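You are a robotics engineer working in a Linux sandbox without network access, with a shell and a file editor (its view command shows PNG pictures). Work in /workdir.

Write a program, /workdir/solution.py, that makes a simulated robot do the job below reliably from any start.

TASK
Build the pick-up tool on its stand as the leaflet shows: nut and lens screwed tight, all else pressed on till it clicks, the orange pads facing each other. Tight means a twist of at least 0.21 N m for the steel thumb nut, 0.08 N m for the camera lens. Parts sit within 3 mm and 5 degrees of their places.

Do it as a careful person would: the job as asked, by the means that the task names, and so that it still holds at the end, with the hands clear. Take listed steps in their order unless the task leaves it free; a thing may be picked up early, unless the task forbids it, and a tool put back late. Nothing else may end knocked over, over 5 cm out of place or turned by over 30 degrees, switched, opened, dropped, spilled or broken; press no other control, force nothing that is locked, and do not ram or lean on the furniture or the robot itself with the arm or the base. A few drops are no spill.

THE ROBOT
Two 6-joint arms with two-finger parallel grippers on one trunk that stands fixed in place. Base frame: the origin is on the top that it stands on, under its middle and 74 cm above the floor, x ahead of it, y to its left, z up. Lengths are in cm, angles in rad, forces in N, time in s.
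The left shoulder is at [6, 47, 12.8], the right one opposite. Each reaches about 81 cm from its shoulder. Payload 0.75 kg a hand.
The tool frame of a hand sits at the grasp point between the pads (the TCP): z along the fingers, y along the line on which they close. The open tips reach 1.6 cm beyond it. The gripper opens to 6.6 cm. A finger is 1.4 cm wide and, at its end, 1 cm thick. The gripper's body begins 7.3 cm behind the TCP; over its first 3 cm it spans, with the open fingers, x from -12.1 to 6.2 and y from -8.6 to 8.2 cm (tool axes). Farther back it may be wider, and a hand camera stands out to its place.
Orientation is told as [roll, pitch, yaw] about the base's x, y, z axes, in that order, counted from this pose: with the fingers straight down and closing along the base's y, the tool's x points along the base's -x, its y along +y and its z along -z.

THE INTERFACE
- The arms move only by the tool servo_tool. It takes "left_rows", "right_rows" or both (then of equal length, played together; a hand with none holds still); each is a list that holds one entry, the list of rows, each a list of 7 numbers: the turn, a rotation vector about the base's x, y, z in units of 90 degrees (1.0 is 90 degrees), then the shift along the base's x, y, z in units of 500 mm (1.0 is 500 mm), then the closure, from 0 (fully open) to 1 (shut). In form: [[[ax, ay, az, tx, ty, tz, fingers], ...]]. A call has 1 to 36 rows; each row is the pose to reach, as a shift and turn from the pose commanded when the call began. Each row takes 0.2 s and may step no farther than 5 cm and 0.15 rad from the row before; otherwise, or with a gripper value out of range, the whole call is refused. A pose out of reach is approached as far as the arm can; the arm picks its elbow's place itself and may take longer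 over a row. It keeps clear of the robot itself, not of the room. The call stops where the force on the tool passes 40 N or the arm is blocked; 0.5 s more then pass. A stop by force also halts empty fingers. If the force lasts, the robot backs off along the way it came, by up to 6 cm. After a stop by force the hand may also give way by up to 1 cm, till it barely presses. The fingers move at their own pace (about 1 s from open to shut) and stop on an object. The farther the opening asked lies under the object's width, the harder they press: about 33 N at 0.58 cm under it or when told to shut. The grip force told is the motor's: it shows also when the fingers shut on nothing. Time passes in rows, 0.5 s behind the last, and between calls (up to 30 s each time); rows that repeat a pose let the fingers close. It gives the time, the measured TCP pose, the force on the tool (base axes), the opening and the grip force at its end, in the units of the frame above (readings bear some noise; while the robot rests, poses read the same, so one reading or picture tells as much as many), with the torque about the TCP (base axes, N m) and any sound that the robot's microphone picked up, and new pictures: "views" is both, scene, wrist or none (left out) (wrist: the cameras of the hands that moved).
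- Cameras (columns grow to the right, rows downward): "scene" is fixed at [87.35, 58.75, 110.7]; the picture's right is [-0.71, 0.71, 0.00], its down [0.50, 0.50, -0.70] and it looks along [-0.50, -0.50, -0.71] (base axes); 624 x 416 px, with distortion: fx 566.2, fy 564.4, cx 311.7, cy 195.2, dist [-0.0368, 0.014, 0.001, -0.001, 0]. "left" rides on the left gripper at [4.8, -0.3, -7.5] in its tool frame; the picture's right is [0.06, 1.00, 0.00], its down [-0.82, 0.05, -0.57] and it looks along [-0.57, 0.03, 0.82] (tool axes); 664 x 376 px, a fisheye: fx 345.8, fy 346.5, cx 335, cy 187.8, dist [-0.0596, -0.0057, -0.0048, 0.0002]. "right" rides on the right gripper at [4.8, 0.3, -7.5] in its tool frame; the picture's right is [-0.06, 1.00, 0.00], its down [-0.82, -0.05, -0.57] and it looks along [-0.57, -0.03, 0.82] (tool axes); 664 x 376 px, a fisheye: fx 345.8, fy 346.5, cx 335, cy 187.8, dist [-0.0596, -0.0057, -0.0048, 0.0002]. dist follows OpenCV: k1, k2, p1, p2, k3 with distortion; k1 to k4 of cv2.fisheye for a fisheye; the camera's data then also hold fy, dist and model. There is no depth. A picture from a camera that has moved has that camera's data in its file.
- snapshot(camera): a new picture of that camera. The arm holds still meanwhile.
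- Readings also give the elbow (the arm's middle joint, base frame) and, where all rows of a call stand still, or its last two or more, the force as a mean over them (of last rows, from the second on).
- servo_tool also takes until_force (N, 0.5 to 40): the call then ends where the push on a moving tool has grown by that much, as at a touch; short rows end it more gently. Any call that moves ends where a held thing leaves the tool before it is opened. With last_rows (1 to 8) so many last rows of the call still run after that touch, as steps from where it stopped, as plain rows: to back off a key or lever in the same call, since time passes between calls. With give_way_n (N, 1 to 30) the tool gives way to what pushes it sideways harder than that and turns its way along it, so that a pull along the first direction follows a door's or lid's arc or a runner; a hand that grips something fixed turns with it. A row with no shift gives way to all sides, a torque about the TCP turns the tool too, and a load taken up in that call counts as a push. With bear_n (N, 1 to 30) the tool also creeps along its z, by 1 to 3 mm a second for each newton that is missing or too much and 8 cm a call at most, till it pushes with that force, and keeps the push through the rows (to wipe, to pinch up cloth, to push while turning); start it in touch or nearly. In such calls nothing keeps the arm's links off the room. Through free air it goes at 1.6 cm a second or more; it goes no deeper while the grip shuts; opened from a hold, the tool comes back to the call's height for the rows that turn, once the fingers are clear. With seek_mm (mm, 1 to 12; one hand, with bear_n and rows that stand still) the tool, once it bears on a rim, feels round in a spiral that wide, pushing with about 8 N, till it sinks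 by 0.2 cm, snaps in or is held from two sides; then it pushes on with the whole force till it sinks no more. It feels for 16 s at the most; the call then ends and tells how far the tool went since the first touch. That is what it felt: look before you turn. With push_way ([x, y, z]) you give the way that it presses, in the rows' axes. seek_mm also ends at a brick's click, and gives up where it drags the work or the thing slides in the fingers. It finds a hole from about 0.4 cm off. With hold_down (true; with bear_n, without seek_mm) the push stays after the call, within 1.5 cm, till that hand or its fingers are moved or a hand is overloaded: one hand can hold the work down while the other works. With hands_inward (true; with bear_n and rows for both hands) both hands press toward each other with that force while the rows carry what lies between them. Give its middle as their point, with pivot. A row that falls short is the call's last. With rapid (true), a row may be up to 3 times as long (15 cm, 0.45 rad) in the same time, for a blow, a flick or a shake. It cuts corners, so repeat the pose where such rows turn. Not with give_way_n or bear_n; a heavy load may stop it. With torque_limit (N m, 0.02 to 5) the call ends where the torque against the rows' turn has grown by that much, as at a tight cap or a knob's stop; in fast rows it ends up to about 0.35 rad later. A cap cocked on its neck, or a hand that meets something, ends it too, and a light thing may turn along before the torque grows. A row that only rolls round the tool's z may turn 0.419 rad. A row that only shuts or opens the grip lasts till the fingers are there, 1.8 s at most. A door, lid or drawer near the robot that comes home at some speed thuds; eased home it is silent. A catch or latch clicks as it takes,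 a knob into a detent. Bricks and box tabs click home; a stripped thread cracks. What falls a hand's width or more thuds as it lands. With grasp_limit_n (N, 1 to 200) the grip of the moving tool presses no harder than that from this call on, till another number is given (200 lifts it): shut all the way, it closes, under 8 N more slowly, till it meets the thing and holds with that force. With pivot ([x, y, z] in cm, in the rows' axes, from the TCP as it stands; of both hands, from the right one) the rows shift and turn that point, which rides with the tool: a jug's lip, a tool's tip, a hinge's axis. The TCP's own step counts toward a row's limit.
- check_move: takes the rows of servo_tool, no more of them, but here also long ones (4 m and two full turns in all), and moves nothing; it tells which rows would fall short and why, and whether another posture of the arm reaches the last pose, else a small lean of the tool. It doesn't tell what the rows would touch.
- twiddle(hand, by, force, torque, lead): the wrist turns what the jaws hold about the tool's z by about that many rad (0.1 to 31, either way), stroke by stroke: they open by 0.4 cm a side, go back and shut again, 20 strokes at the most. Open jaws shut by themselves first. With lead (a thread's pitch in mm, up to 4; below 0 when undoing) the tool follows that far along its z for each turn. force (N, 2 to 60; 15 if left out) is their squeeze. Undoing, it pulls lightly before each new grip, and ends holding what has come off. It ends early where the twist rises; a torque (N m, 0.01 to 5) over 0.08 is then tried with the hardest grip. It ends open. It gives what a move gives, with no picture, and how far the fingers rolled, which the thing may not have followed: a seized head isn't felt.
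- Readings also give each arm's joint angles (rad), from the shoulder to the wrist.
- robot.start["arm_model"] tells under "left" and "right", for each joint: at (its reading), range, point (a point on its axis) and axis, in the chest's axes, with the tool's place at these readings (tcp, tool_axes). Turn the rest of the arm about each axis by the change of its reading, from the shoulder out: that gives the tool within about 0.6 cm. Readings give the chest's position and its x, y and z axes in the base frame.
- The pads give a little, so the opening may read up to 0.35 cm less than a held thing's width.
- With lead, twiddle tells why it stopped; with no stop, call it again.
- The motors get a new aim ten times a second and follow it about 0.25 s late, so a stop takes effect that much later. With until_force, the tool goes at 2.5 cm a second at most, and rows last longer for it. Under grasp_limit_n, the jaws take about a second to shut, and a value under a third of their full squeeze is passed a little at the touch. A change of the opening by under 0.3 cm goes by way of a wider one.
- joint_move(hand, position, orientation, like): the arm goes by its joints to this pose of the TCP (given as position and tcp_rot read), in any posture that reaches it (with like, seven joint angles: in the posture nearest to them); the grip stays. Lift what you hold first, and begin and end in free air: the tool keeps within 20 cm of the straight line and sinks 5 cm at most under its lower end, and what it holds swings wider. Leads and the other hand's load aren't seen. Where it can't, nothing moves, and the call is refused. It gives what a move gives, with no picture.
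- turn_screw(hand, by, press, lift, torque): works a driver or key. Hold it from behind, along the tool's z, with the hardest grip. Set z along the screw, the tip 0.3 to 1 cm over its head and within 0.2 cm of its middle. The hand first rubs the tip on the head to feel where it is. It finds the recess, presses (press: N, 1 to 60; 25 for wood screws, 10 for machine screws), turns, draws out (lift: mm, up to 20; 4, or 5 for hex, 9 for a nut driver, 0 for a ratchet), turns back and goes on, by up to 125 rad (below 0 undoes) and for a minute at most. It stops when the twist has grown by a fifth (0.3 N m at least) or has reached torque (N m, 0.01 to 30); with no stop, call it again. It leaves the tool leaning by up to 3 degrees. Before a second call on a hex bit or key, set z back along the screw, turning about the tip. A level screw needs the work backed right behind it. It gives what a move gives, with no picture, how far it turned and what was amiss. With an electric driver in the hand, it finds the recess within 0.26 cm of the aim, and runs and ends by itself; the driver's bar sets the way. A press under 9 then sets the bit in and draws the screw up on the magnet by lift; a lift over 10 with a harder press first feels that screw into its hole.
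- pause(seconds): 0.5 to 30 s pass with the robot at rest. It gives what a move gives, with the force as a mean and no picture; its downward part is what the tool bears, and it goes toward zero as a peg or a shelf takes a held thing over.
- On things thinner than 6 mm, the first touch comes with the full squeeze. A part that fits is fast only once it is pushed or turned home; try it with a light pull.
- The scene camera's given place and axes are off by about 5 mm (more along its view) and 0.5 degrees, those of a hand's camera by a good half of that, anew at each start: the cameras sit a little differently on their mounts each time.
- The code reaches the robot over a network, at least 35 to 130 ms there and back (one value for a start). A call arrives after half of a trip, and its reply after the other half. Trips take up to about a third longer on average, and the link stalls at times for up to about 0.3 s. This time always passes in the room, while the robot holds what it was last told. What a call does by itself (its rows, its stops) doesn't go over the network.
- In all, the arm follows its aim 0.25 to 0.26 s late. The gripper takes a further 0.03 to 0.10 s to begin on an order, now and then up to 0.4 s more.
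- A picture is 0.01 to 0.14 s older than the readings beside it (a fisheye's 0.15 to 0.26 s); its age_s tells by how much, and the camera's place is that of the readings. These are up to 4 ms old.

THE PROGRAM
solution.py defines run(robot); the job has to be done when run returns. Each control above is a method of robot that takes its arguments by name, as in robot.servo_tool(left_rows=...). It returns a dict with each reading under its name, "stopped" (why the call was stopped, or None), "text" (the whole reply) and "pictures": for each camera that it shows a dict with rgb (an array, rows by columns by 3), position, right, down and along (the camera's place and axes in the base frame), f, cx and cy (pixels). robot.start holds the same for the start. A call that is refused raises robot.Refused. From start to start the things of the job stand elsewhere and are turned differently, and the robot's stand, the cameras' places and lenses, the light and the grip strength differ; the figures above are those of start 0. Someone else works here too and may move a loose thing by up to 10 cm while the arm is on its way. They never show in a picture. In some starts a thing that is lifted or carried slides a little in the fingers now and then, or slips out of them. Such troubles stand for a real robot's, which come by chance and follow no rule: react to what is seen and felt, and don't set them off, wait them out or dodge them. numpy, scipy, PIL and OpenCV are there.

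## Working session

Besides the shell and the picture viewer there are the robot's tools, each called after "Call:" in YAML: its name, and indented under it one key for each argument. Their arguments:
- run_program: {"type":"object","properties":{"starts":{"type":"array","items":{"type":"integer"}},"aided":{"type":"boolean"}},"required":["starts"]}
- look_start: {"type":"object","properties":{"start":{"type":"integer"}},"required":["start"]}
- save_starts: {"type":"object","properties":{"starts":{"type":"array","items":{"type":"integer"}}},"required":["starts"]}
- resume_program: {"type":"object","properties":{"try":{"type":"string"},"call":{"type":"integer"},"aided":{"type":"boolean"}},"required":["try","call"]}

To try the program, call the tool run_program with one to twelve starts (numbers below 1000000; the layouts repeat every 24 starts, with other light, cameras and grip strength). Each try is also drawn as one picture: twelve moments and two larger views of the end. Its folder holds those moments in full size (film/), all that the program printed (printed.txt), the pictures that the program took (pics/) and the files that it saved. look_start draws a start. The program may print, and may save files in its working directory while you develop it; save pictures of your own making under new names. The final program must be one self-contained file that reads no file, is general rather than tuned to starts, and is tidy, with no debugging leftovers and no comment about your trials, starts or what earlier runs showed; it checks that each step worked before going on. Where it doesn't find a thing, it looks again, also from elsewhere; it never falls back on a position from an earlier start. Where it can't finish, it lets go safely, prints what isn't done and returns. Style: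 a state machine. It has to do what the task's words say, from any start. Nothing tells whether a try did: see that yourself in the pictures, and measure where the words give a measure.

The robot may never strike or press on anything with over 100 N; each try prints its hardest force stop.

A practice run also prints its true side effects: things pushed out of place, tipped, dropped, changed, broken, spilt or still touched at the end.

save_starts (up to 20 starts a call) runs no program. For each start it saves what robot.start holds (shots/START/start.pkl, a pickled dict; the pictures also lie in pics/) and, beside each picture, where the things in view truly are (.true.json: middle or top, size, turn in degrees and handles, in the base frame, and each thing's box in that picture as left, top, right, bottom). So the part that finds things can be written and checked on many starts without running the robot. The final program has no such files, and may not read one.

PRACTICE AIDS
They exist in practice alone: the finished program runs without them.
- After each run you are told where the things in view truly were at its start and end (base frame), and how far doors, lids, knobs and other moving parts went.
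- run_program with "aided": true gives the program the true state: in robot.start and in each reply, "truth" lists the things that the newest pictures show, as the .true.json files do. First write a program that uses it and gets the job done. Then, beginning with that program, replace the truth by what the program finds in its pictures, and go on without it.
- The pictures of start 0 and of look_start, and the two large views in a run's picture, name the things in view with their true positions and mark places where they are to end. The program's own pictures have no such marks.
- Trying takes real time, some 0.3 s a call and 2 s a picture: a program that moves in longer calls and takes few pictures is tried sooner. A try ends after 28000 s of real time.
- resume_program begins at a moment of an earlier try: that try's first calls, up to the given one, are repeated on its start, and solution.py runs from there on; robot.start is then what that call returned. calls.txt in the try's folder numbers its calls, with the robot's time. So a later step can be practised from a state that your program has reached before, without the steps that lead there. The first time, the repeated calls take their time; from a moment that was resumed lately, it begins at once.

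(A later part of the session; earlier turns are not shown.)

```bash
cd /workdir && cmp solution.py dev/sol_052.py && echo same && wc -l src/* && cat src/i_cell.py
```

```text
same
    14 src/ORDER
    95 src/a_base.py
    74 src/b_models.py
   122 src/b_shape.py
   193 src/c_view.py
    33 src/d_kin.py
    80 src/e_belief.py
   264 src/f_arm.py
   240 src/g_find.py
   137 src/g_measure.py
   208 src/h_plan.py
   390 src/i_cell.py
   196 src/i_plan.py
   171 src/i_world.py
   274 src/j_job.py
  2491 total
# ----------------------------------------------------------------------------------------
# The skills of the hands
# ----------------------------------------------------------------------------------------

TOUCH, GENTLE, HARD = 2, 3.5, 200
STIFF = ("blue coupling", "red coupling", "ring light")
LOOKOUTS = [(22, 10, 40), (18, 26, 40), (22, 34, -40), (18, 18, -140)]


def resting_height(kind):
    """How far above its seat a part is let go."""
    return THREADS[kind].start if kind in THREADS else 0.0


def clicks(kind):
    return kind != "plate" and kind not in THREADS


class Cell(World):
    def __init__(self, robot):
        super().__init__(robot)
        self.failed = []

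    def travel(self, arm, goal):
        self.make_way(arm)
        self.go(arm, goal)

    def make_way(self, arm):
        for other in self.arms:
            if other is not arm:
                self.park(other)

    def park(self, arm):
        goal = downward(28, 40 * arm.sign, 22, 0)
        if np.linalg.norm((arm.tool - goal)[:3, 3]) > 3:
            self.go(arm, goal)

    def go(self, arm, goal):
        """Moves a hand over the things to a pose; an empty one that finds no way first goes back as it came."""
        path = next(filter(arm.can_follow, routes(arm, within_reach(arm, goal), self.obstacles())), None)
        if path is None:
            if arm.held or not arm.ways_back or not arm.follow(arm.ways_back.pop()):
                raise Trouble(f"the {arm.side} hand has no way there")
            return self.go(arm, goal)
        arm.ways_back = [] if arm.held else arm.ways_back[-2:] + [path[::-1] + [arm.q]]
        if not arm.follow(path, holds=2):
            raise Trouble(f"the {arm.side} arm stopped on its way")
        if np.abs(arm.aim - arm.q).max() > 0.06:
            arm.sag = np.clip(arm.sag, -0.02, 0.02)
            arm.reset_aim()
            arm.glide(within_reach(arm, goal), 0.5, holds=2)

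    def allowed(self, arm, tool, slack=0.0):
        """Whether the robot's guard against meeting itself lets the arm come down to a pose, and so far round it."""
        self.make_way(arm)
        around = [arm.joints(flat(*(slack * turn(Z * angle) @ (1, 0, -0.7))) @ tool) for angle in QUARTERS if slack]
        nearly = within_reach(arm, above(tool, 3 * leans_back(tool)))
        for via in [[]] + [[downward(*spot, 22, 0)] for spot in detours(arm, tool)[::2]]:
            stops = [within_reach(arm, raised(end, max(0, 20 - end[2, 3]))) for end in (arm.tool, *via, nearly)]
            path = arm.paced(arm.q, [arm.joints(stop) for stop in stops], 2) + arm.line(nearly, 2, stops[-1]) + arm.line(tool, 1, nearly)
            if arm.can_follow(path, around):
                return True
        return False

    # Looking

    def lookouts(self, sweep):
        """Poses from which the hands' cameras see the whole bench; each sweep looks from elsewhere."""
        for arm in self.arms:
            for x, y, yaw in LOOKOUTS[::arm.sign]:
                yield arm, downward(x + 2 * sweep, (y - 4 * sweep) * arm.sign, 26 - 2 * sweep,
                                    (yaw + (0, -35, 25)[sweep]) * arm.sign * DEG, 22 * DEG)

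    def survey(self):
        shots, sighted = [], set()
        for arm, goal in self.lookouts(0):
            self.travel(arm, goal)
            view = arm.look()
            if arm not in sighted and sight_fingers(arm, view):
                sighted.add(arm)
            self.discover(arm, view)
            shots.append(Shot(arm, arm.q, view))
        self.prune()
        self.surroundings = Surroundings(shots, self.things + self.fixtures[:1], self.fixtures[1:])
        self.follow_up(shots)
        self.surroundings = Surroundings(shots, self.things + self.fixtures[:1], self.fixtures[1:])

    def look_at(self, spot, distance, leans=(20, 8, -6), unlike=None):
        """Takes a picture of a spot with the hand that gets there most easily, from elsewhere than another shot."""
        obstacles, choices = self.obstacles(), []
        for arm, yaw, lean, back in product(self.arms, ROUND[::2], leans, (0, 7)):
            tool = downward(0, 0, 0, yaw, lean * DEG)
            tool[:3, 3] = spot - apply(tool, arm.mount[:3, 3] + (distance + back) * np.array([-0.34, 0, 0.94]))
            cost, eye = hand_cost(arm, tool, FULL_OPENING, obstacles), apply(tool, arm.mount[:3, 3])
            hand = apply(tool, hand_points(FULL_OPENING))
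            if cost < 12 and min(self.surroundings.room(hand), obstacles.room(hand)) > 2:
                cost += back / 2 + (leans[0] - lean) / 15 + np.abs(arm.joints(tool) - arm.q).max() / 2
                cost += 6 * (obstacles.room(np.linspace(spot, eye, 16)[2:]) < 0.5)
                cost += max(0, 12 - np.linalg.norm(eye - unlike.camera()[:3, 3])) / 3 if unlike else 0
                choices.append((cost, arm, tool))
        for _, arm, tool in sorted(choices, key=lambda choice: choice[0])[:16]:
            if self.allowed(arm, tool):
                arm.set_jaws(FULL_OPENING)
                self.travel(arm, tool)
                return [self.observe(arm)]
        return []

    def inspect(self, spot, distance, hints, least):
        """Looks at a spot from above and aslant, and notes the missing things that both pictures bear out."""
        for shot in self.look_at(spot, distance):
            scan = self.scan(shot)
            guesses = scan.reweigh(hints, 8, 0.5) + scan.guesses(self.missing(), least - 0.15)
            guesses = [guess for guess in guesses if guess[0] > least - 0.07 and near(guess, spot) and self.vacant(*guess[1:])]
            for other in self.look_at(spot, distance, (-14, -2, 10), shot) if guesses else ():
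                guesses = [((first[0] + second[0]) / 2, *first[1:]) for first, second in zip(guesses, self.scan(other).reweigh(guesses, 3, 0.2))]
            for merit, kind, at in distinct(guesses, least):
                if self.vacant(kind, at):
                    self.add(kind, at, resting_doubt(at, 2, 4, 0.25, 0.15)).merit = min(merit, SURE)

    def hints(self, shot, least):
        """What a picture may show of the missing things; a loose thing that should be just there and is not is missing too."""
        hints = self.scan(shot).guesses(self.missing(), least)
        gone = [thing for thing in self.things if not thing.base and thing.kind != "stand"
                and any(gap(thing, Thing(*hint[1:])) < -1 for hint in hints) and self.is_gone(shot, thing)]
        for thing in gone:
            self.drop(thing)
        return self.hints(shot, least) if gone else hints

    def follow_up(self, shots, least=SURE - 0.03):
        """Takes a close look at whatever the pictures hint at of the missing things, however they lie."""
        hints, tried = [hint for shot in shots for hint in self.hints(shot, least - 0.15)], []
        for hint in distinct(hints, 0):
            _, kind, at = hint
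            if len(tried) < 2 + len(shots) // 2 and self.vacant(kind, at) and not any(near(hint, spot) for spot in tried):
                tried.append(apply(at, SHAPES[kind].middle))
                close = sorted((hint for hint in hints if near(hint, tried[-1])), key=lambda hint: -hint[0])
                self.inspect(tried[-1], 19 + SHAPES[kind].radius, close[:4], least)

    def search(self, kinds, spots):
        """Looks about the spots for whatever is missing, then all over the bench while one of these kinds is.

        Each sweep is content with a fainter likeness.
        """
        for spot in spots:
            if self.missing():
                self.follow_up(self.look_at(spot, 30))
        for sweep in range(3):
            shots = []
            for arm, goal in self.lookouts(sweep):
                if set(kinds) & set(self.missing()) and self.allowed(arm, goal):
                    self.travel(arm, goal)
                    shots.append(self.observe(arm))
                    self.follow_up(shots[-1:], SURE + 0.05)
            if set(kinds) & set(self.missing()):
                self.follow_up(shots, SURE - 0.07 * (sweep + 1))

    # Picking and putting

    def clearance(self, part, tool):
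        """How far the jaws must rise from a pose to be clear of a part."""
        return top_of(part.shape, part.at) - apply(tool, jaw_points(2))[:, 2].min()

    def overhead(self, tool, least, room=1.5):
        """The hand lifted from a pose by at least so much, and till it has this room to open wide among the things."""
        obstacles = self.obstacles()
        poses = [above(tool, least + more) for more in range(12)]
        return max(poses, key=lambda at: min(obstacles.room(apply(at, jaw_points(FULL_OPENING))), room))

    def preview(self, plan):
        """Sights a seat with the empty hand, from where it will later hold a part that hides the seat."""
        plan.arm.set_jaws(FULL_OPENING)
        for height in (6, 2):
            self.travel(plan.arm, plan.seat.at(HANDLING[plan.part.kind].entry + height) @ plan.grip)
            self.observe(plan.arm)

    def grasp(self, plan, least, squeeze=HARD):
        """Brings the open jaws round a part, making sure on the way that it is still there, and shuts them."""
        arm, part = plan.arm, plan.part
        clear = self.clearance(part, part.at @ plan.grip)
        arm.set_jaws(FULL_OPENING)
        self.travel(arm, self.overhead(part.at @ plan.grip, clear + 4, 2.7))
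        if self.merit(self.observe(arm, [part]), part) < least:
            raise Trouble(f"the {part.kind} is not where it was")
        arm.grip(plan.width + 1.2)
        arm.glide(above(part.at @ plan.grip, clear + 0.7), 0.8, holds=2)
        if self.merit(self.observe(arm), part) < least - 0.3:
            raise Trouble(f"the {part.kind} is not where it was")
        arm.glide(part.at @ plan.grip, 0.25)
        if np.linalg.norm(arm.miss(part.at @ plan.grip)) > 0.4 and not arm.bears():
            arm.glide(part.at @ plan.grip, 0.2)
        if arm.reply["stopped"] or np.linalg.norm(arm.miss(part.at @ plan.grip)) > 0.55:
            raise Trouble(f"the hand did not get down to the {part.kind}")
        arm.grip(0, grasp_limit_n=squeeze)
        if abs(arm.opening - plan.width + 0.1) > 0.45:
            raise Trouble(f"the grip on the {part.kind} failed")

    def lift(self, plan):
        """Takes up the gripped part, first drawing it out if it lies under the arm's base; gives the place it left."""
        arm, part = plan.arm, plan.part
        nearest = min((apply(part.at, part.shape.hull) - arm.shoulder)[:, :2], key=np.linalg.norm)
        out = unit(nearest) * max(0, 10.4 + 0.15 * part.shape.radius - np.linalg.norm(nearest))
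        left = Seat(None, flat(*out) @ part.at)
        part.at = inverse(arm.tool) @ part.at
        part.at[1, 3] -= (part.at @ plan.grip)[1, 3]
        part.holder, part.base, part.knocked, arm.held, arm.width = arm, None, part.kind == "plate", part, arm.opening
        carry = adjoint(inverse(part.at))
        self.belief.reset(part, carry @ GRASPED @ carry.T)
        if out.any():
            arm.glide(flat(*out, 0.3) @ arm.tool, 0.5)
        arm.glide((above if leans_back(arm.tool) else raised)(arm.tool, 3), 0.8)
        self.observe(arm)
        return left

    def holding(self, arm, seat, height=0.0):
        """The hand's pose that has the held part at a height above its seat."""
        return seat.at(height) @ inverse(arm.held.at)

    def height(self, arm, seat):
        return -arm.miss(self.holding(arm, seat))[2]

    def set_down(self, arm, seat):
        """Puts the held part on the bench."""
        self.travel(arm, self.holding(arm, seat, 3))
        self.observe(arm)
        arm.hover(self.holding(arm, seat), 0.8)
        arm.sink(self.holding(arm, seat, -0.2), 0.6, till_touch=True)
        self.withdraw(arm, self.let_go(arm, seat))

    def bring(self, arm, seat):
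        """Carries the held part to above its counterpart.

        A part that goes on another that is only clipped in is held gently from there on: when it snaps
        home out of a hard grip, it jerks the other loose.
        """
        self.travel(arm, self.holding(arm, seat, HANDLING[arm.held.kind].entry + 3))
        if seat.base.kind not in ("stand", "plate"):
            arm.grip(0, grasp_limit_n=GENTLE)
        self.observe(arm)

    def insert(self, arm, seat):
        """Puts the held part on its counterpart and presses it as far as the grip allows."""
        part, snaps, how = arm.held, arm.snaps, HANDLING[arm.held.kind]
        level = how.entry - 0.7 if part.kind == "plate" else -0.35 if clicks(part.kind) else resting_height(part.kind) - 0.15
        arm.hover(self.holding(arm, seat, level), how.entry - level + 1.1)
        self.observe(arm)
        part.knocked = True
        arm.sink(self.holding(arm, seat, level), how.entry - level - 0.15)
        if part.kind == "plate" and self.height(arm, seat) < how.entry - 0.3:
            arm.glide(self.holding(arm, seat), 0.12)
            arm.sink(self.holding(arm, seat, 0.1), how.entry)
        elif seat.base.kind == "plate" and arm.snaps == snaps and self.height(arm, seat) < how.entry + 0.2:
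            arm.press(self.holding(arm, seat, -0.3), 18)
        if arm.snaps == snaps:
            self.observe(arm)
            miss = arm.miss(self.holding(arm, seat))
            if -miss[2] > how.inside or np.hypot(*miss[:2]) > 0.25 or clicks(part.kind) and not how.pressing:
                raise Trouble(f"the {part.kind} does not go in")

    def let_go(self, arm, seat, height=0.0):
        """Opens the jaws a little, leaving the held part at a height above its seat; gives the part."""
        part = arm.part_with()
        self.rest_on(part, seat, height)
        arm.grip(arm.opening + 1.1)
        return part

    def rest_on(self, part, seat, height=0.0):
        if seat.base:
            part.at = seat.at(height) @ flat(0, 0, 0, yaw_of(inverse(seat.at()) @ part.at) * (symmetry(part.kind) > 4))
        part.base = seat.base
        self.belief.reset(part, spread(1, 0.1))

    def withdraw(self, arm, part):
        arm.glide(self.overhead(arm.tool, self.clearance(part, arm.tool) + 1.5), 0.7, holds=2)

    def push_home(self, arm, part, seat):
        """Presses with the fingertips on top of a part that is below them; true if it bore them down on its seat."""
        snaps, top = arm.snaps, Z * part.shape.high[2]
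        arm.grip(HANDLING[part.kind].pressing)
        lowest_edge = (0.25 + np.clip(-4 * arm.tool[2, 0], -0.6, 0.6), 0, TIP)
        goal = arm.reaching(apply(part.at, top), lowest_edge)
        arm.hover(goal, 1.0)
        borne = not arm.sink(raised(goal, -0.5), 0.5)
        if arm.snaps == snaps and part.kind in STIFF:
            arm.press(raised(goal, -0.9), 21)
        height = (apply(arm.tool, lowest_edge) - apply(seat.at(), top))[2]
        arm.rise(2.5)
        arm.glide(self.overhead(goal, 2.5), 0.7)
        arm.grip(FULL_OPENING)
        return borne and height < 0.35

    def sits(self, arm, part, seat, height, least):
        """Whether the hand's camera shows a part on its seat, or no more than a height above it, with the least support."""
        tall = part.shape.high[2]
        for rise in (0, 4):
            if rise:
                arm.glide(within_reach(arm, above(arm.tool, rise)), holds=2)
            shot = self.observe(arm, [part])
            off = inverse(seat.at()) @ part.at
            top = apply(off, Z * tall) - Z * tall
            if (np.hypot(*top[:2]) < 0.25 + 0.04 * tall and top[2] < height and tilt_of(off) < (4 + 16 / part.shape.radius) * DEG
                    and (part.support > least or self.merit(shot, part) > 0.7)):
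                return True
        return False

    def back_off(self, arm):
        """Frees a hand from whatever it has met; a part that it carries stays in it."""
        if arm.closure > 0.95:
            arm.grip(0 if arm.held else arm.opening + 1.1, grasp_limit_n=HARD)
        if arm.tool[2, 3] < 18:
            arm.glide(within_reach(arm, (raised if arm.held else above)(arm.tool, 4)), 0.5, holds=2)
            arm.distrust()

    def reseat(self, plan, squeeze):
        """Holds a mounted part and slides the hand down on it; true if it clicked."""
        arm, snaps = plan.arm, plan.arm.snaps
        self.grasp(plan, 0.5, squeeze)
        goal = raised(arm.tool, -0.35)
        if arm.snaps == snaps:
            arm.sink(goal, 1)
        if arm.snaps == snaps and squeeze == HARD:
            arm.press(raised(goal, -0.4), 18)
        arm.grip(plan.width + 1.2)
        self.withdraw(arm, plan.part)
        return arm.snaps > snaps

    # Screwing

    def stroke_range(self, arm, part):
        """Between which angles the wrist can roll round a part that stands between the open jaws."""
        obstacles = self.obstacles(part)

        def crowding(q):
            tool = arm.tool_at(q)
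            return hand_cost(arm, tool, arm.opening, obstacles) - min(strain(arm, tool), 99)

        for most in (3, 1, 0.3, np.inf):
            ends = []
            for step in np.outer((-0.1, 0.1), np.eye(6)[5]):
                q = arm.q
                while crowding(q + step) < most:
                    q = q + step
                ends.append(q)
            if ends[1][5] - ends[0][5] > 1.2 and arm.can_follow(arm.paced(arm.q, ends)):
                return max(ends[0][5], -2.8), min(ends[1][5], 2.8)
        raise Trouble(f"the hand has no room to turn the {part.kind}")

    def wind_back(self, arm, part, angle):
        """Rolls the open jaws to an angle and lets them down round a part, so that the arm will follow its thread."""
        lifted = arm.aim + arm.nudge(Z * 1.5)
        roll = np.eye(6)[5] * (angle - arm.aim[5])
        arm.play([lifted, lifted + roll, arm.aim + arm.nudge(Z * 0.4) + roll])
        if not arm.sink(arm.reaching(apply(part.at, Z * HANDLING[part.kind].tips))):
            raise Trouble(f"the hand did not get down to the {part.kind}")

    def stroke(self, arm, angle, rows, squeeze, twist):
        """Grips a part, turns it clockwise under a light push and eases off; gives the angle and whether it resisted."""
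        rest, start = arm.aim, arm.q[5]
        arm.grip(0, grasp_limit_n=TOUCH)
        arm.ramp(rest + arm.load(-Z * 7), 2, 0, grasp_limit_n=squeeze)
        arm.roll(angle, rows, torque_limit=twist)
        resisted, angle = "torque" in (arm.reply["stopped"] or ""), arm.q[5] - start
        arm.ramp(np.r_[rest[:5], arm.q[5]], 1, 0)
        return angle, resisted

    def screw(self, arm, part, seat):
        """Turns a part that stands below the open jaws till it resists the full twist twice running.

        Where the jaws slip on it in between, three times in all will do once the whole thread is run.
        """
        thread, opening = THREADS[part.kind], arm.opening
        length, twists = 2 * np.pi * thread.start / thread.pitch, thread.tight
        upright = downward(*apply(part.at, Z * (HANDLING[part.kind].tips + TIP)), yaw_of(arm.tool @ pose(rotation=DOWN)))
        arm.hover(upright, 0.4)
        low, high = self.stroke_range(arm, part)
        turned, running, in_all = 0.0, 0, 0
        while turned < length + 20:
            part.at = seat.at(max(0, thread.start * (1 - turned / length)))
            self.wind_back(arm, part, low)
            if running or turned > length + 5:
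                angle, resisted = self.stroke(arm, 1.0, 25, thread.hard, twists[0])
                if turned > length:
                    in_all, twists = in_all + resisted, twists if resisted else twists[1:] or twists
            else:
                angle, resisted = self.stroke(arm, high - low, 1, thread.squeeze, thread.snug)
            arm.grip(opening)
            turned, running = turned + max(angle, 0.5), (running + 1) * resisted
            if 3 in (running, in_all):
                part.at = seat.at()
                return self.withdraw(arm, part)
        raise Trouble(f"the {part.kind} does not get tight")
```

```bash
cd /workdir && cat src/j_job.py
```

```text
# ----------------------------------------------------------------------------------------
# The job, as a state machine
# ----------------------------------------------------------------------------------------

Step = namedtuple("Step", "kind base place")
STEPS = [
    Step("plate", "stand", flat(0, 0, STAND_TOP)),
    Step("nut", "stand", flat(0, 0, STAND_TOP + 2.4)),
    Step("blue coupling", "plate", flat(0.8, -3.8, 0.8)),
    Step("red coupling", "plate", flat(-2.6, -3.8, 0.8)),
    Step("vacuum block", "plate", flat(6.2, 3.3, 0.8)),
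    Step("gripper body", "plate", flat(6.2, -1.8, 0.8)),
    Step("camera", "plate", flat(-6.6, 0, 0.8)),
    Step("lens", "camera", flat(0, 0, 4.45)),
    Step("cup", "vacuum block", flat(-1.6, 0, 5.45)),
    Step("cup", "vacuum block", flat(1.6, 0, 5.45)),
    Step("finger", "gripper body", flat(-1.6, 0, 4.05)),
    Step("finger", "gripper body", flat(1.6, 0, 4.05, np.pi)),
    Step("ring light", "lens", flat(0, 0, 2.05)),
    Step("diffuser", "ring light", flat(0, 0, 0.9)),
]

State = Enum("State", "SURVEY SEARCH CHOOSE PICK SET_DOWN BRING INSERT CHECK PRESS TIGHTEN RESEAT RECOVER PARK END")


class Job:
    """Each state is a method that does its work and gives the next state; any trouble leads to RECOVER."""

    MOST_TROUBLES, MOST_TRIES, MOST_RESEATS = 16, 5, 14

    def __init__(self, robot):
        self.cell = Cell(robot)
        self.mounted, self.spots, self.touched, self.suspects = [], [], [], []
        self.plan = self.home = None
        self.troubles = self.moves = self.tries = self.pushes = self.snaps = self.reseats = self.unmended = 0
        self.surveyed = self.tight = False

    def run(self, state=State.SURVEY):
        while state is not State.END:
            try:
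                state = getattr(self, state.name.lower())()
            except Exception as trouble:  # a refused call or a failed reckoning is a trouble like any other
                print(f"Trouble: {trouble}.")
                self.troubles += 1
                state = State.RECOVER if self.troubles < self.MOST_TROUBLES + 4 else State.END
        left = [step.kind for step in STEPS[len(self.mounted):]]
        if left:
            print("Not mounted:", ", ".join(left))
        if self.unclipped() > 0:
            print("Not all the mounted parts are clicked in.")
        elif not left:
            print("The tool is built.")

    def unclipped(self):
        """How many of the mounted parts have come unclipped, by the sounds that were heard."""
        return sum(clicks(part.kind) for part in self.mounted) - sum(arm.snaps - arm.pops for arm in self.cell.arms)

    def is_fast(self):
        """Whether the part in work has been turned tight or has clicked, if it needs to."""
        kind = self.plan.part.kind
        return self.tight if kind in THREADS else not clicks(kind) or self.plan.arm.snaps > self.snaps

    def badly_held(self, least):
        """Whether the part in the hand was seen with less than the least support, or has tipped in the jaws."""
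        return self.plan.part.support < least or tilt_of(self.plan.grip @ self.plan.part.at) > 16 * DEG

    def lose(self, part):
        """Gives up the belief on where a part is, so that it will be searched for."""
        if part in self.cell.things:
            self.cell.drop(part)
            self.spots.append(part.at[:3, 3] * (1, 1, 0))

    def survey(self):
        self.cell.survey()
        self.surveyed = True
        return State.SEARCH

    def search(self):
        self.plan, spots, self.spots = None, self.spots, []
        needed = [kind for step in STEPS[len(self.mounted):][:1] for kind in (step.kind, step.base)]
        self.cell.search(needed, spots)
        if needed and not (self.loose_parts() and self.cell.all_of(needed[1])):
            print("Not found:", ", ".join(self.cell.missing()))
            return State.PARK
        return State.CHOOSE

    def loose_parts(self):
        """The parts at hand for the next step."""
        return [part for part in self.cell.all_of(STEPS[len(self.mounted)].kind) if part not in self.mounted]

    def seat(self, ahead=0):
        step = STEPS[len(self.mounted) + ahead]
        return Seat(self.cell.all_of(step.base)[0], step.place)

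    def plan_for(self, part, ahead=0):
        return Planner(self.cell, part).mounting(self.seat(ahead), 5 + 8 * self.moves)

    def sequel_cost(self, plan):
        """The cost of mounting the other part of a pair after the one of this plan."""
        part = plan.part
        at, part.at = part.at, self.seat().at()
        sequel = self.plan_for(next(other for other in self.loose_parts() if other is not part), 1)
        part.at = at
        return sequel.cost if sequel else 99

    def as_built(self, count):
        """Stand-ins for the parts of the first steps, in the places that they are to have."""
        things = self.cell.all_of("stand")
        for step in STEPS[:count]:
            base = next(thing for thing in things if thing.kind == step.base)
            things.append(Thing(step.kind, base.at @ step.place, base))
        return things[1:]

    def rescue(self):
        """A plan to move a part from where the tool, as it grows, would keep the hands off it; if there is one."""
        cell = self.cell
        for kind, count in {step.kind: count for count, step in enumerate(STEPS) if count}.items():
            for part in (part for part in cell.all_of(kind) if gap(part, cell.all_of("stand")[0]) < 6):
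                later, planner = Planner(cell, part, cell.obstacles(more=self.as_built(count))).gripping(), Planner(cell, part)
                cost = later.cost if later else np.inf
                now = planner.gripping() if cost > 11 else None
                if now and now.cost < cost - 4 and (plan := planner.moving()):
                    return plan
        return None

    def clearing(self, part):
        """A plan to move the loose part that most keeps the hands off this one; if that would help."""
        cell = self.cell
        loose = [thing for thing in cell.things if thing.kind in HANDLING and thing not in (part, *self.mounted)]
        plan = loose and Planner(cell, part, cell.obstacles(*loose)).gripping()
        if not plan or Planner(cell, part).gripping():
            return None
        hand = apply(part.at @ plan.grip, hand_points(plan.width + 1.2))
        return Planner(cell, min(loose, key=lambda thing: Obstacles([thing], cell.surroundings).room(hand))).moving()

    def choose(self):
        self.plan = None
        if self.unclipped() > self.unmended:
            self.suspects = self.suspects if self.reseats else self.likely_loose()
            if self.suspects and self.reseats < self.MOST_RESEATS:
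                return State.RESEAT
        self.reseats, self.unmended = 0, max(self.unclipped(), 0)
        if len(self.mounted) == len(STEPS) or self.troubles >= self.MOST_TROUBLES:
            return State.PARK
        self.plan = self.rescue() if not self.mounted and self.moves < 4 else None
        if self.plan:
            return State.PICK
        parts = self.loose_parts()
        plans = list(filter(None, map(self.plan_for, parts))) or list(filter(None, [self.clearing(parts[0])]))
        if not plans:
            self.troubles += 3
            for part in parts:
                self.lose(part)
            raise Trouble(f"no hand can get at the {parts[0].kind}")
        self.plan = priced(plans, self.sequel_cost)[0] if len(plans) > 1 else plans[0]
        return State.PICK

    def pick(self):
        part, base = self.plan.part, self.plan.seat.base
        part.base, self.touched = None, (base.stack() if base else []) + [part]
        if part.kind == "plate" and base:
            self.cell.preview(self.plan)
        self.cell.grasp(self.plan, part.merit - 0.07 - 0.04 * min(self.troubles, 4))
        self.home, self.tries = Seat(None, part.at), 0
        self.home = self.cell.lift(self.plan)
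        return State.BRING if base else State.SET_DOWN

    def set_down(self):
        self.cell.set_down(self.plan.arm, self.plan.seat)
        self.lose(self.plan.part)
        self.troubles, self.moves = self.troubles + 1, self.moves + 1
        return State.SEARCH

    def bring(self):
        self.pushes, self.snaps, self.tight = 0, self.plan.arm.snaps, False
        self.cell.bring(self.plan.arm, self.plan.seat)
        if self.badly_held(HELD_FIT - 0.08):
            raise Trouble(f"the {self.plan.part.kind} has shifted too far in the hand")
        return State.INSERT

    def insert(self):
        """Each further try with the same grip aims a little to another side of the seat."""
        cell, arm, part, seat = self.cell, self.plan.arm, self.plan.part, self.plan.seat
        aside = turn(Z * 2.4 * self.troubles) @ X * 0.13 * (self.tries > 0)
        cell.insert(arm, Seat(seat.base, seat.place @ pose(aside)))
        cell.withdraw(arm, cell.let_go(arm, seat, resting_height(part.kind)))
        return State.CHECK

    def check(self):
        """A part that sits in its place is made fast if it is not yet; any other is taken up anew."""
        part, fast = self.plan.part, self.is_fast()
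        height, least = (0.3, 0.25) if fast else (HANDLING[part.kind].inside + 0.1, GOOD_FIT)
        if fast:
            self.cell.rest_on(part, self.plan.seat)
        if not self.cell.sits(self.plan.arm, part, self.plan.seat, height, least) or not fast and self.pushes == 2:
            print(f"Trouble: the {part.kind} does not sit in its place.")
            self.troubles, part.base = self.troubles + 2, None
            if part.support < GOOD_FIT:
                self.lose(part)
            return State.SEARCH
        if not fast:
            return State.TIGHTEN if part.kind in THREADS else State.PRESS
        self.cell.rest_on(part, self.plan.seat)
        self.mounted.append(part)
        self.troubles, self.moves, self.cell.failed = 0, 0, []
        return State.SEARCH

    def press(self):
        """A part that is down on its seat and bears a second push without a sound has clicked unheard."""
        self.pushes += 1
        if self.cell.push_home(self.plan.arm, self.plan.part, self.plan.seat) and self.pushes == 2 and not self.is_fast():
            self.plan.arm.snaps += 1
        return State.CHECK

    def tighten(self):
        self.cell.screw(self.plan.arm, self.plan.part, self.plan.seat)
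        self.tight = True
        return State.CHECK

    def likely_loose(self):
        """The parts that may have come unclipped, each with a squeeze to try; the lowest under the last part is likeliest."""
        clipped = [part for part in self.mounted if clicks(part.kind)]
        stack = [part for part in self.touched if part in clipped]
        beside = sorted((part for part in clipped if part not in stack), key=lambda part: gap(part, self.touched[-1]))
        return ([(part, squeeze) for part in stack[:1] for squeeze in (6, 9, 14)] + [(part, 9) for part in stack[1:]]
                + [(part, HARD) for part in stack[:1] if part.kind == "camera"] + [(part, 9) for part in beside[:3]])

    def reseat(self):
        """Tries the next suspect; where that unclips something more, the part and its lowest base become suspects."""
        part, squeeze = self.suspects.pop(0)
        self.reseats += 1
        planner = Planner(self.cell, part)
        overhung = any(other.kind == "ring light" and part in other.stack()[:-1] for other in self.mounted)
        plan = planner.ducking() if overhung else planner.gripping()
        if plan:
            pops = plan.arm.pops
            self.cell.failed.append((plan.arm, part.at @ plan.grip))  # stays noted if there is trouble
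            clicked = self.cell.reseat(plan, HARD if part.kind in STIFF else squeeze)
            self.cell.failed.pop()
            self.suspects = [suspect for suspect in self.suspects if not (clicked and suspect[0] is part)]
            if plan.arm.pops > pops:
                self.suspects[:0] = [(part, 14), (part.stack()[2], 6), (part.stack()[2], 9)][clicked:]
        return State.CHOOSE

    def recover(self):
        cell, plan = self.cell, self.plan
        unclipped = self.unclipped()
        for arm in cell.arms:
            cell.back_off(arm)
        if plan and plan.arm.held:
            if self.unclipped() > max(unclipped, 0) and plan.seat.base and plan.seat.base.kind == "plate":
                plan.arm.snaps += 1  # it came off with a pop, so it had clicked unheard
            self.tries += 1
            if self.tries >= self.MOST_TRIES or self.troubles >= self.MOST_TROUBLES or self.badly_held(HELD_FIT):
                self.plan = plan._replace(seat=self.home)
                cell.failed.append((plan.arm, self.home.at() @ plan.grip))
            return State.BRING if self.plan.seat.base else State.SET_DOWN
        if self.troubles >= self.MOST_TROUBLES:
            return State.PARK
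        if plan and plan.part in cell.things:
            if plan.part.base:
                return State.CHECK
            cell.failed.append((plan.arm, plan.part.at @ plan.grip))
            self.lose(plan.part)
        return State.SEARCH if self.surveyed else State.SURVEY

    def park(self):
        for arm in self.cell.arms:
            self.cell.park(arm)
        return State.END


def run(robot):
    Job(robot).run()
```

```bash
cd /workdir && sed -n 1,110p src/h_plan.py && cat src/i_world.py
```

```text
# ----------------------------------------------------------------------------------------
# Room for the hand, reach, routes and the choice of grips
# ----------------------------------------------------------------------------------------

JOINT_LOW = np.array([-2.95, -1.75, 0.25, -2.9, 0.2, -2.9])
JOINT_HIGH = np.array([2.95, 1.18, 2.86, 2.9, 2.14, 2.9])
ROUND = np.arange(24) * 15 * DEG
HALVES, QUARTERS = ROUND[::12], ROUND[::6]

# How a part is gripped (height of the fingertips on it, yaws of the hand); the turns that leave it looking the
# same; how far above its seat it first meets its counterpart, and below what height it is surely in; and the
# opening with which the fingertips can press on its top.
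Handling = namedtuple("Handling", "tips yaws turns entry inside pressing")
HANDLING = {
    "plate": Handling(1.05, ROUND, [0.0], 3.7, 0.8, None),
    "nut": Handling(0.6, ROUND, ROUND, 1.25, 0.95, None),
    "blue coupling": Handling(0.9, ROUND, ROUND, 0.9, 0.75, 0.1),
    "red coupling": Handling(0.9, ROUND, ROUND, 0.9, 0.75, 0.1),
    "vacuum block": Handling(1.25, QUARTERS, HALVES, 0.6, 0.3, None),
    "gripper body": Handling(1.8, QUARTERS, HALVES, 0.6, 0.3, None),
    "camera": Handling(2.2, QUARTERS, QUARTERS, 0.6, 0.3, None),
    "lens": Handling(0.85, ROUND, ROUND, 0.55, 0.48, None),
    "cup": Handling(0.5, ROUND, ROUND, 0.7, 0.55, 0.1),
    "finger": Handling(2.2, QUARTERS, [0.0], 0.8, 0.6, 0.1),
    "ring light": Handling(0.25, ROUND, ROUND, 1.5, 1.1, 4.0),
    "diffuser": Handling(0.25, ROUND, ROUND, 0.7, 0.55, 4.0),
}
HANDLES = {"plate": Shape(disc("alu", 3.8, 0, 2.4))}
LYING_GRIPS = {"finger": 3.55, "blue coupling": 1.8, "red coupling": 1.8, "cup": 1.4, "gripper body": 3.0, "camera": 3.2}

# How far above its seat a screwed part's thread starts, and its pitch; the squeeze and the twist for running
# it down; the squeeze and the twists to try for in tightening it.
Thread = namedtuple("Thread", "start pitch squeeze snug hard tight")
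THREADS = {"nut": Thread(0.6, 0.1, 18, 0.08, 200, (0.26, 0.24, 0.22)), "lens": Thread(0.3, 0.1, 7, 0.05, 14, (0.11, 0.1, 0.09))}


def downward(x, y, z, yaw, lean=0.0):
    """A tool pose with the camera looking along the yaw; a positive lean swings the fingers back toward it."""
    return pose((x, y, z), turn(Z * yaw) @ turn(Y * lean) @ DOWN)


def raised(p, height):
    return flat(0, 0, height) @ p


def leans_back(tool):
    """Whether the hand leans as it does to reach in under its own shoulder."""
    return tool[2, 0] > 0.45


def above(tool, height):
    """The hand lifted; drawn back along its fingers too if it would else meet the shoulder or lose sight of what is below."""
    back = tool[:3, 2] * (1, 1, 0) / max(-tool[2, 2], 0.65)
    return pose(height * (Z - back * (tool[2, 0] < 0 or leans_back(tool)))) @ tool


def top_of(shape, at):
    return at[2, 3] - shape.lowest(-at[:3, :3])


def span(shape, grip):
    """Where the two pads of a hand meet a shape, along the line on which they close."""
    pad = apply(grip, [(x, 0, z) for x in np.linspace(-0.6, 0.6, 5) for z in np.linspace(-0.6, TIP - 0.05, 12)])
    eyes = apply(grip, [(0, -200, 0), (0, 200, 0)])
    return [side * 200 * (1 - shape.cast(eye, pad - eye)[0].min()) for side, eye in zip((-1, 1), eyes)]


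def grips(kind, at, lean, skew):
    """The hand's poses, in a part's frame, that take it as it stands or lies; each with the width held."""
    how, shape, axis = HANDLING[kind], SHAPES[kind], at[:3, 2]
    floor = at[2, 3] + shape.lowest(at[:3, :3])
    if abs(axis[2]) > 0.8:
        height = how.tips + 0.7 if axis[2] > 0 else max(shape.middle[2], shape.high[2] - 1.5)
        ways = [(yaw + skew + yaw_of(at), height) for yaw in how.yaws]
    else:
        heights = [LYING_GRIPS.get(kind, how.tips + 0.7), 0.9 * shape.middle[2]]
        ways = product(QUARTERS + np.arctan2(axis[1], axis[0]), heights)
    for yaw, height in ways:
        tool = downward(*apply(at, (0, 0, height)), yaw, lean) @ flat(0, 0, 0.7 - TIP)
        tool = raised(tool, max(0, floor + 0.15 - apply(tool, jaw_points(2))[:, 2].min()))
        low, high = span(HANDLES.get(kind, shape), inverse(at) @ tool)
        if 0.5 < high - low < FULL_OPENING - 0.6:
            yield inverse(at) @ tool @ flat(0, (low + high) / 2), high - low


@cache
def jaw_points(opening):
    points = []
    for z in (TIP, 0.9, 0.0, -1.2, -2.4, -3.6, -4.8, -6.0):
        up = TIP - z
        thickness = np.clip(0.3 + 0.6 * up, 1.0, 3.4)
        xs = np.linspace(min(-0.7, -0.1 - 0.17 * up), 0.9 + (0.24 if z > -3.6 else 0.32) * up, 4)
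        points += [(x, side * (opening / 2 + y), z) for x in xs for y in np.linspace(0, thickness, 4) for side in (-1, 1)]
    return np.array(points)


BODY_POINTS = np.array([(x, y, z) for z, pitch in ((-7.3, 1.6), (-11.0, 3.3))
                        for xs, ys in (((-12.1, 6.2), (-3.0, 3.0)), ((-3.0, 3.3), (-8.6, 8.6)))
                        for x in spaced(*xs, pitch) for y in spaced(*ys, pitch)]
                       + [(x, y, z) for z in (-14, -17, -20) for x in (-3.5, 0, 3.5) for y in (-3.5, 0, 3.5)])


def hand_points(opening):
    return np.vstack([jaw_points(round(opening, 1)), BODY_POINTS])


def forearm_points(arm, q):
    elbow, wrist = chain(arm.shoulder, q)[1][2:4]
    return np.linspace(wrist, elbow, 16)[:10] - Z * 3.5

# ----------------------------------------------------------------------------------------
# What stands where
# ----------------------------------------------------------------------------------------

STOCK = {kind: 1 for kind in [*HANDLING, "stand", "rest"]} | {"cup": 2, "finger": 2}


class Shot(namedtuple("Shot", "arm q view")):
    """A view, and the joint readings at which it was taken."""

    def camera(self):
        return self.arm.tool_at(self.q) @ self.arm.mount


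class Surroundings:
    """Where the bench should show and does not, something is taken to stand like a board that leans away."""

    CELLS = np.dstack(np.meshgrid(np.arange(-40.0, 90), np.arange(-80.0, 80), 0.0))
    SLOPE, TOP = 1.8, 28.0

    def __init__(self, shots=(), things=(), arm_bases=()):
        seen, bench = np.zeros((2, *self.CELLS.shape[:2]), bool)
        for shot in shots:
            view = shot.view
            pixels = view.lens.project(apply(inverse(shot.camera()), self.CELLS))
            plain = np.linalg.norm(tint(cv2.GaussianBlur(view.image, (0, 0), 1.5)) * (0.35, 1, 1), axis=2) < 0.13
            plain = sample(plain * view.clear, pixels, cv2.INTER_NEAREST)
            bench |= cv2.morphologyEx(plain, cv2.MORPH_OPEN, np.ones((3, 3))) > 0
            seen |= cv2.erode(sample(view.clear, pixels, cv2.INTER_NEAREST), np.ones((5, 5))) > 0
        bench |= self.covered(things, 1.2)
        nearest = tuple(distance_transform_edt(~(seen | bench), return_distances=False, return_indices=True))
        hidden = cv2.morphologyEx((seen & ~bench)[nearest].astype(np.uint8), cv2.MORPH_OPEN, np.ones((7, 7))) > 0
        board = hidden & ~self.covered(arm_bases, 4)
        self.inland, self.beside = self.distances(hidden), self.distances(board)
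        self.before = cv2.erode(self.distances(board, (30, 1)), np.ones((13, 1)))

    def covered(self, things, margin):
        cells = np.zeros(self.CELLS.shape[:2], bool)
        for shape, at in (thing.footprint() for thing in things):
            cells |= shape.distance(apply(inverse(at), self.CELLS.reshape(-1, 3))).reshape(cells.shape) < margin
        return cells

    @staticmethod
    def distances(area, pitch=1):
        """How far each cell is from an area; below zero inside it."""
        signed = distance_transform_edt(~area, pitch) - distance_transform_edt(area, pitch) if area.any() else 99.0 + area
        return signed.astype(np.float32)

    def value(self, field, points):
        return sample(field, points[..., :2] - self.CELLS[0, 0, :2])

    def inland_at(self, points):
        return self.value(self.inland, points)

    def room(self, points):
        over = np.maximum(self.value(self.before, points) + points[:, 2] / self.SLOPE, points[:, 2] - self.TOP)
        return np.maximum(self.value(self.beside, points), over).min()


class World:
    def __init__(self, robot):
        self.robot, self.belief = robot, Belief()
        self.arms = [Arm(robot, side, self.belief) for side in ("left", "right")]
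        self.fixtures = [Thing("pole", flat(0, 0))] + [Thing("arm base", flat(*arm.shoulder[:2])) for arm in self.arms]
        self.things, self.surroundings = [], Surroundings()

    def all_of(self, kind):
        return [thing for thing in self.things if thing.kind == kind]

    def missing(self):
        return [kind for kind, count in STOCK.items() if len(self.all_of(kind)) < count]

    def add(self, kind, at, doubt):
        thing = Thing(kind, at)
        self.things.append(thing)
        self.belief.reset(thing, doubt)
        return thing

    def drop(self, thing):
        self.things.remove(thing)
        self.belief.forget(thing)

    def discover(self, arm, view):
        """Notes each upright thing that a view shows, as one seen before or as a new one."""
        scan = Scan(view, arm.tool @ arm.mount, self.surroundings)
        sightings = distinct(scan.guesses(STOCK, SURE, calibrated=False), SURE)
        for merit, kind, at in sorted(sightings, key=lambda s: (not self.all_of(s[1]), STOCK[s[1]], -s[0])):
            seen_at = inverse(scan.camera) @ at
            fits = [(*self.compare(arm, thing, seen_at), thing) for thing in self.all_of(kind)]
            surprise, start, thing = min(fits, key=lambda entry: entry[0], default=(np.inf, seen_at, None))
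            if surprise <= 20 and STOCK[kind] > 1 and np.linalg.norm((arm.tool @ arm.mount @ seen_at - thing.at)[:2, 3]) > 2:
                continue  # it may as well be the other one of the pair
            if surprise > 20:
                at, start = arm.tool @ arm.mount @ seen_at, seen_at
                eye = (arm.tool @ arm.mount)[:3, 3]
                foot = eye + (at[:3, 3] - eye) * eye[2] / (eye[2] - at[2, 3])
                thing = self.add(kind, flat(*foot[:2], 0, yaw_of(at)), spread([0.1, 0.1, 20], [4, 4, 0.02 + 0.4 * (kind == "finger")]))
            guess, jacobians = arm.sight(thing)
            fit = Fit(view, thing.shape, guess, self.belief.doubt(jacobians) + model_doubt(thing.shape, guess), on_table=True, start=start)
            thing.evidence += merit - 1.05
            if fit.support > GOOD_FIT - 0.1:
                take_in(arm, thing, fit)

    def compare(self, arm, thing, seen_at):
        """How surprising it would be that a sighting is of this thing, and the sighting turned as the thing is."""
        guess, jacobians = arm.sight(thing)
        angle = yaw_of(inverse(seen_at) @ guess)
        seen_at = seen_at @ flat(0, 0, 0, angle - wrap(angle, 2 * np.pi / symmetry(thing.kind)))
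        miss = twist_between(guess, seen_at)
        ray = inverse(guess)[:3, 3]
        doubt = self.belief.doubt(jacobians) + spread(12, 0.15) + block_diag(np.zeros((3, 3)), np.outer(ray, ray) * 0.03 ** 2)
        return miss @ np.linalg.solve(doubt, miss), seen_at

    def prune(self):
        """Keeps the things that were seen well, and of each kind no more than there are."""
        kept = []
        for thing in sorted(self.things, key=lambda thing: -thing.evidence):
            if (thing.evidence < 0.25 or sum(other.kind == thing.kind for other in kept) >= STOCK[thing.kind]
                    or any(overlap(thing.shape, thing.at, other.shape, other.at) for other in kept + self.fixtures)):
                self.drop(thing)
            else:
                kept.append(thing)

    def scan(self, shot, but=None):
        """A scan of a picture in which the known things are accounted for."""
        arm, q, view = shot
        scan = Scan(view, shot.camera(), self.surroundings)
        for thing in self.things + self.fixtures:
            if thing is not but and thing.holder in (None, arm):
                scan.explain(thing.shape, arm.tool_at(q) @ thing.at if thing.holder else thing.at)
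        return scan

    def obstacles(self, *but, more=()):
        standing = [thing for thing in self.things if thing.holder is None and thing not in but]
        return Obstacles([*self.fixtures, *standing, *more], self.surroundings)

    def vacant(self, kind, at):
        """Whether a thing of this kind is missing, and no other stands in this place."""
        return kind in self.missing() and not any(overlap(SHAPES[kind], at, other.shape, other.at)
                                                  for other in self.things + self.fixtures if other.holder is None)

    def observe(self, arm, loose=()):
        """Takes a picture and refines the belief on the things near by, first on those that show the most edges."""
        view = arm.look()
        for thing in self.things:
            thing.support = 0.0
        seen = {thing: arm.sight(thing)[0] for thing in self.things if thing.holder in (None, arm)}
        seen = {thing: at for thing, at in seen.items()
                if in_view(view, thing.shape, at) > (0.05 if thing.holder or thing.kind == "plate" else 0.3)}

        def neighbours(thing):
            if thing.holder:
                hull = apply(seen[thing], thing.shape.hull)
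                return [other for other, at in seen.items() if other.shape.distance(apply(inverse(at), hull)).min() < 0.5]
            return [other for other in seen if other.holder or gap(other, thing) < 6]

        def rank(thing):
            outline = Outline(view, thing.shape, seen[thing], hiders_of(arm, thing, neighbours(thing)))
            return thing.holder is None, -outline.weight.sum()

        for thing in sorted((thing for thing, at in seen.items() if np.linalg.norm(at[:3, 3]) < 36), key=rank):
            thing.support = track(arm, view, thing, neighbours(thing), thing in loose)
        return Shot(arm, arm.q, view)

    def is_gone(self, shot, thing):
        """Whether a picture has a thing's place in view and does not show it there."""
        return in_view(shot.view, thing.shape, inverse(shot.camera()) @ thing.at) > 0.8 and self.merit(shot, thing) < 0.7

    def merit(self, shot, thing):
        """How well a picture bears out that a thing stands where it is believed to."""
        return self.scan(shot, thing).weigh(thing.shape, thing.at, resting_doubt(thing.at, 0.5, 1, 0.08, 0.08))[0]
```

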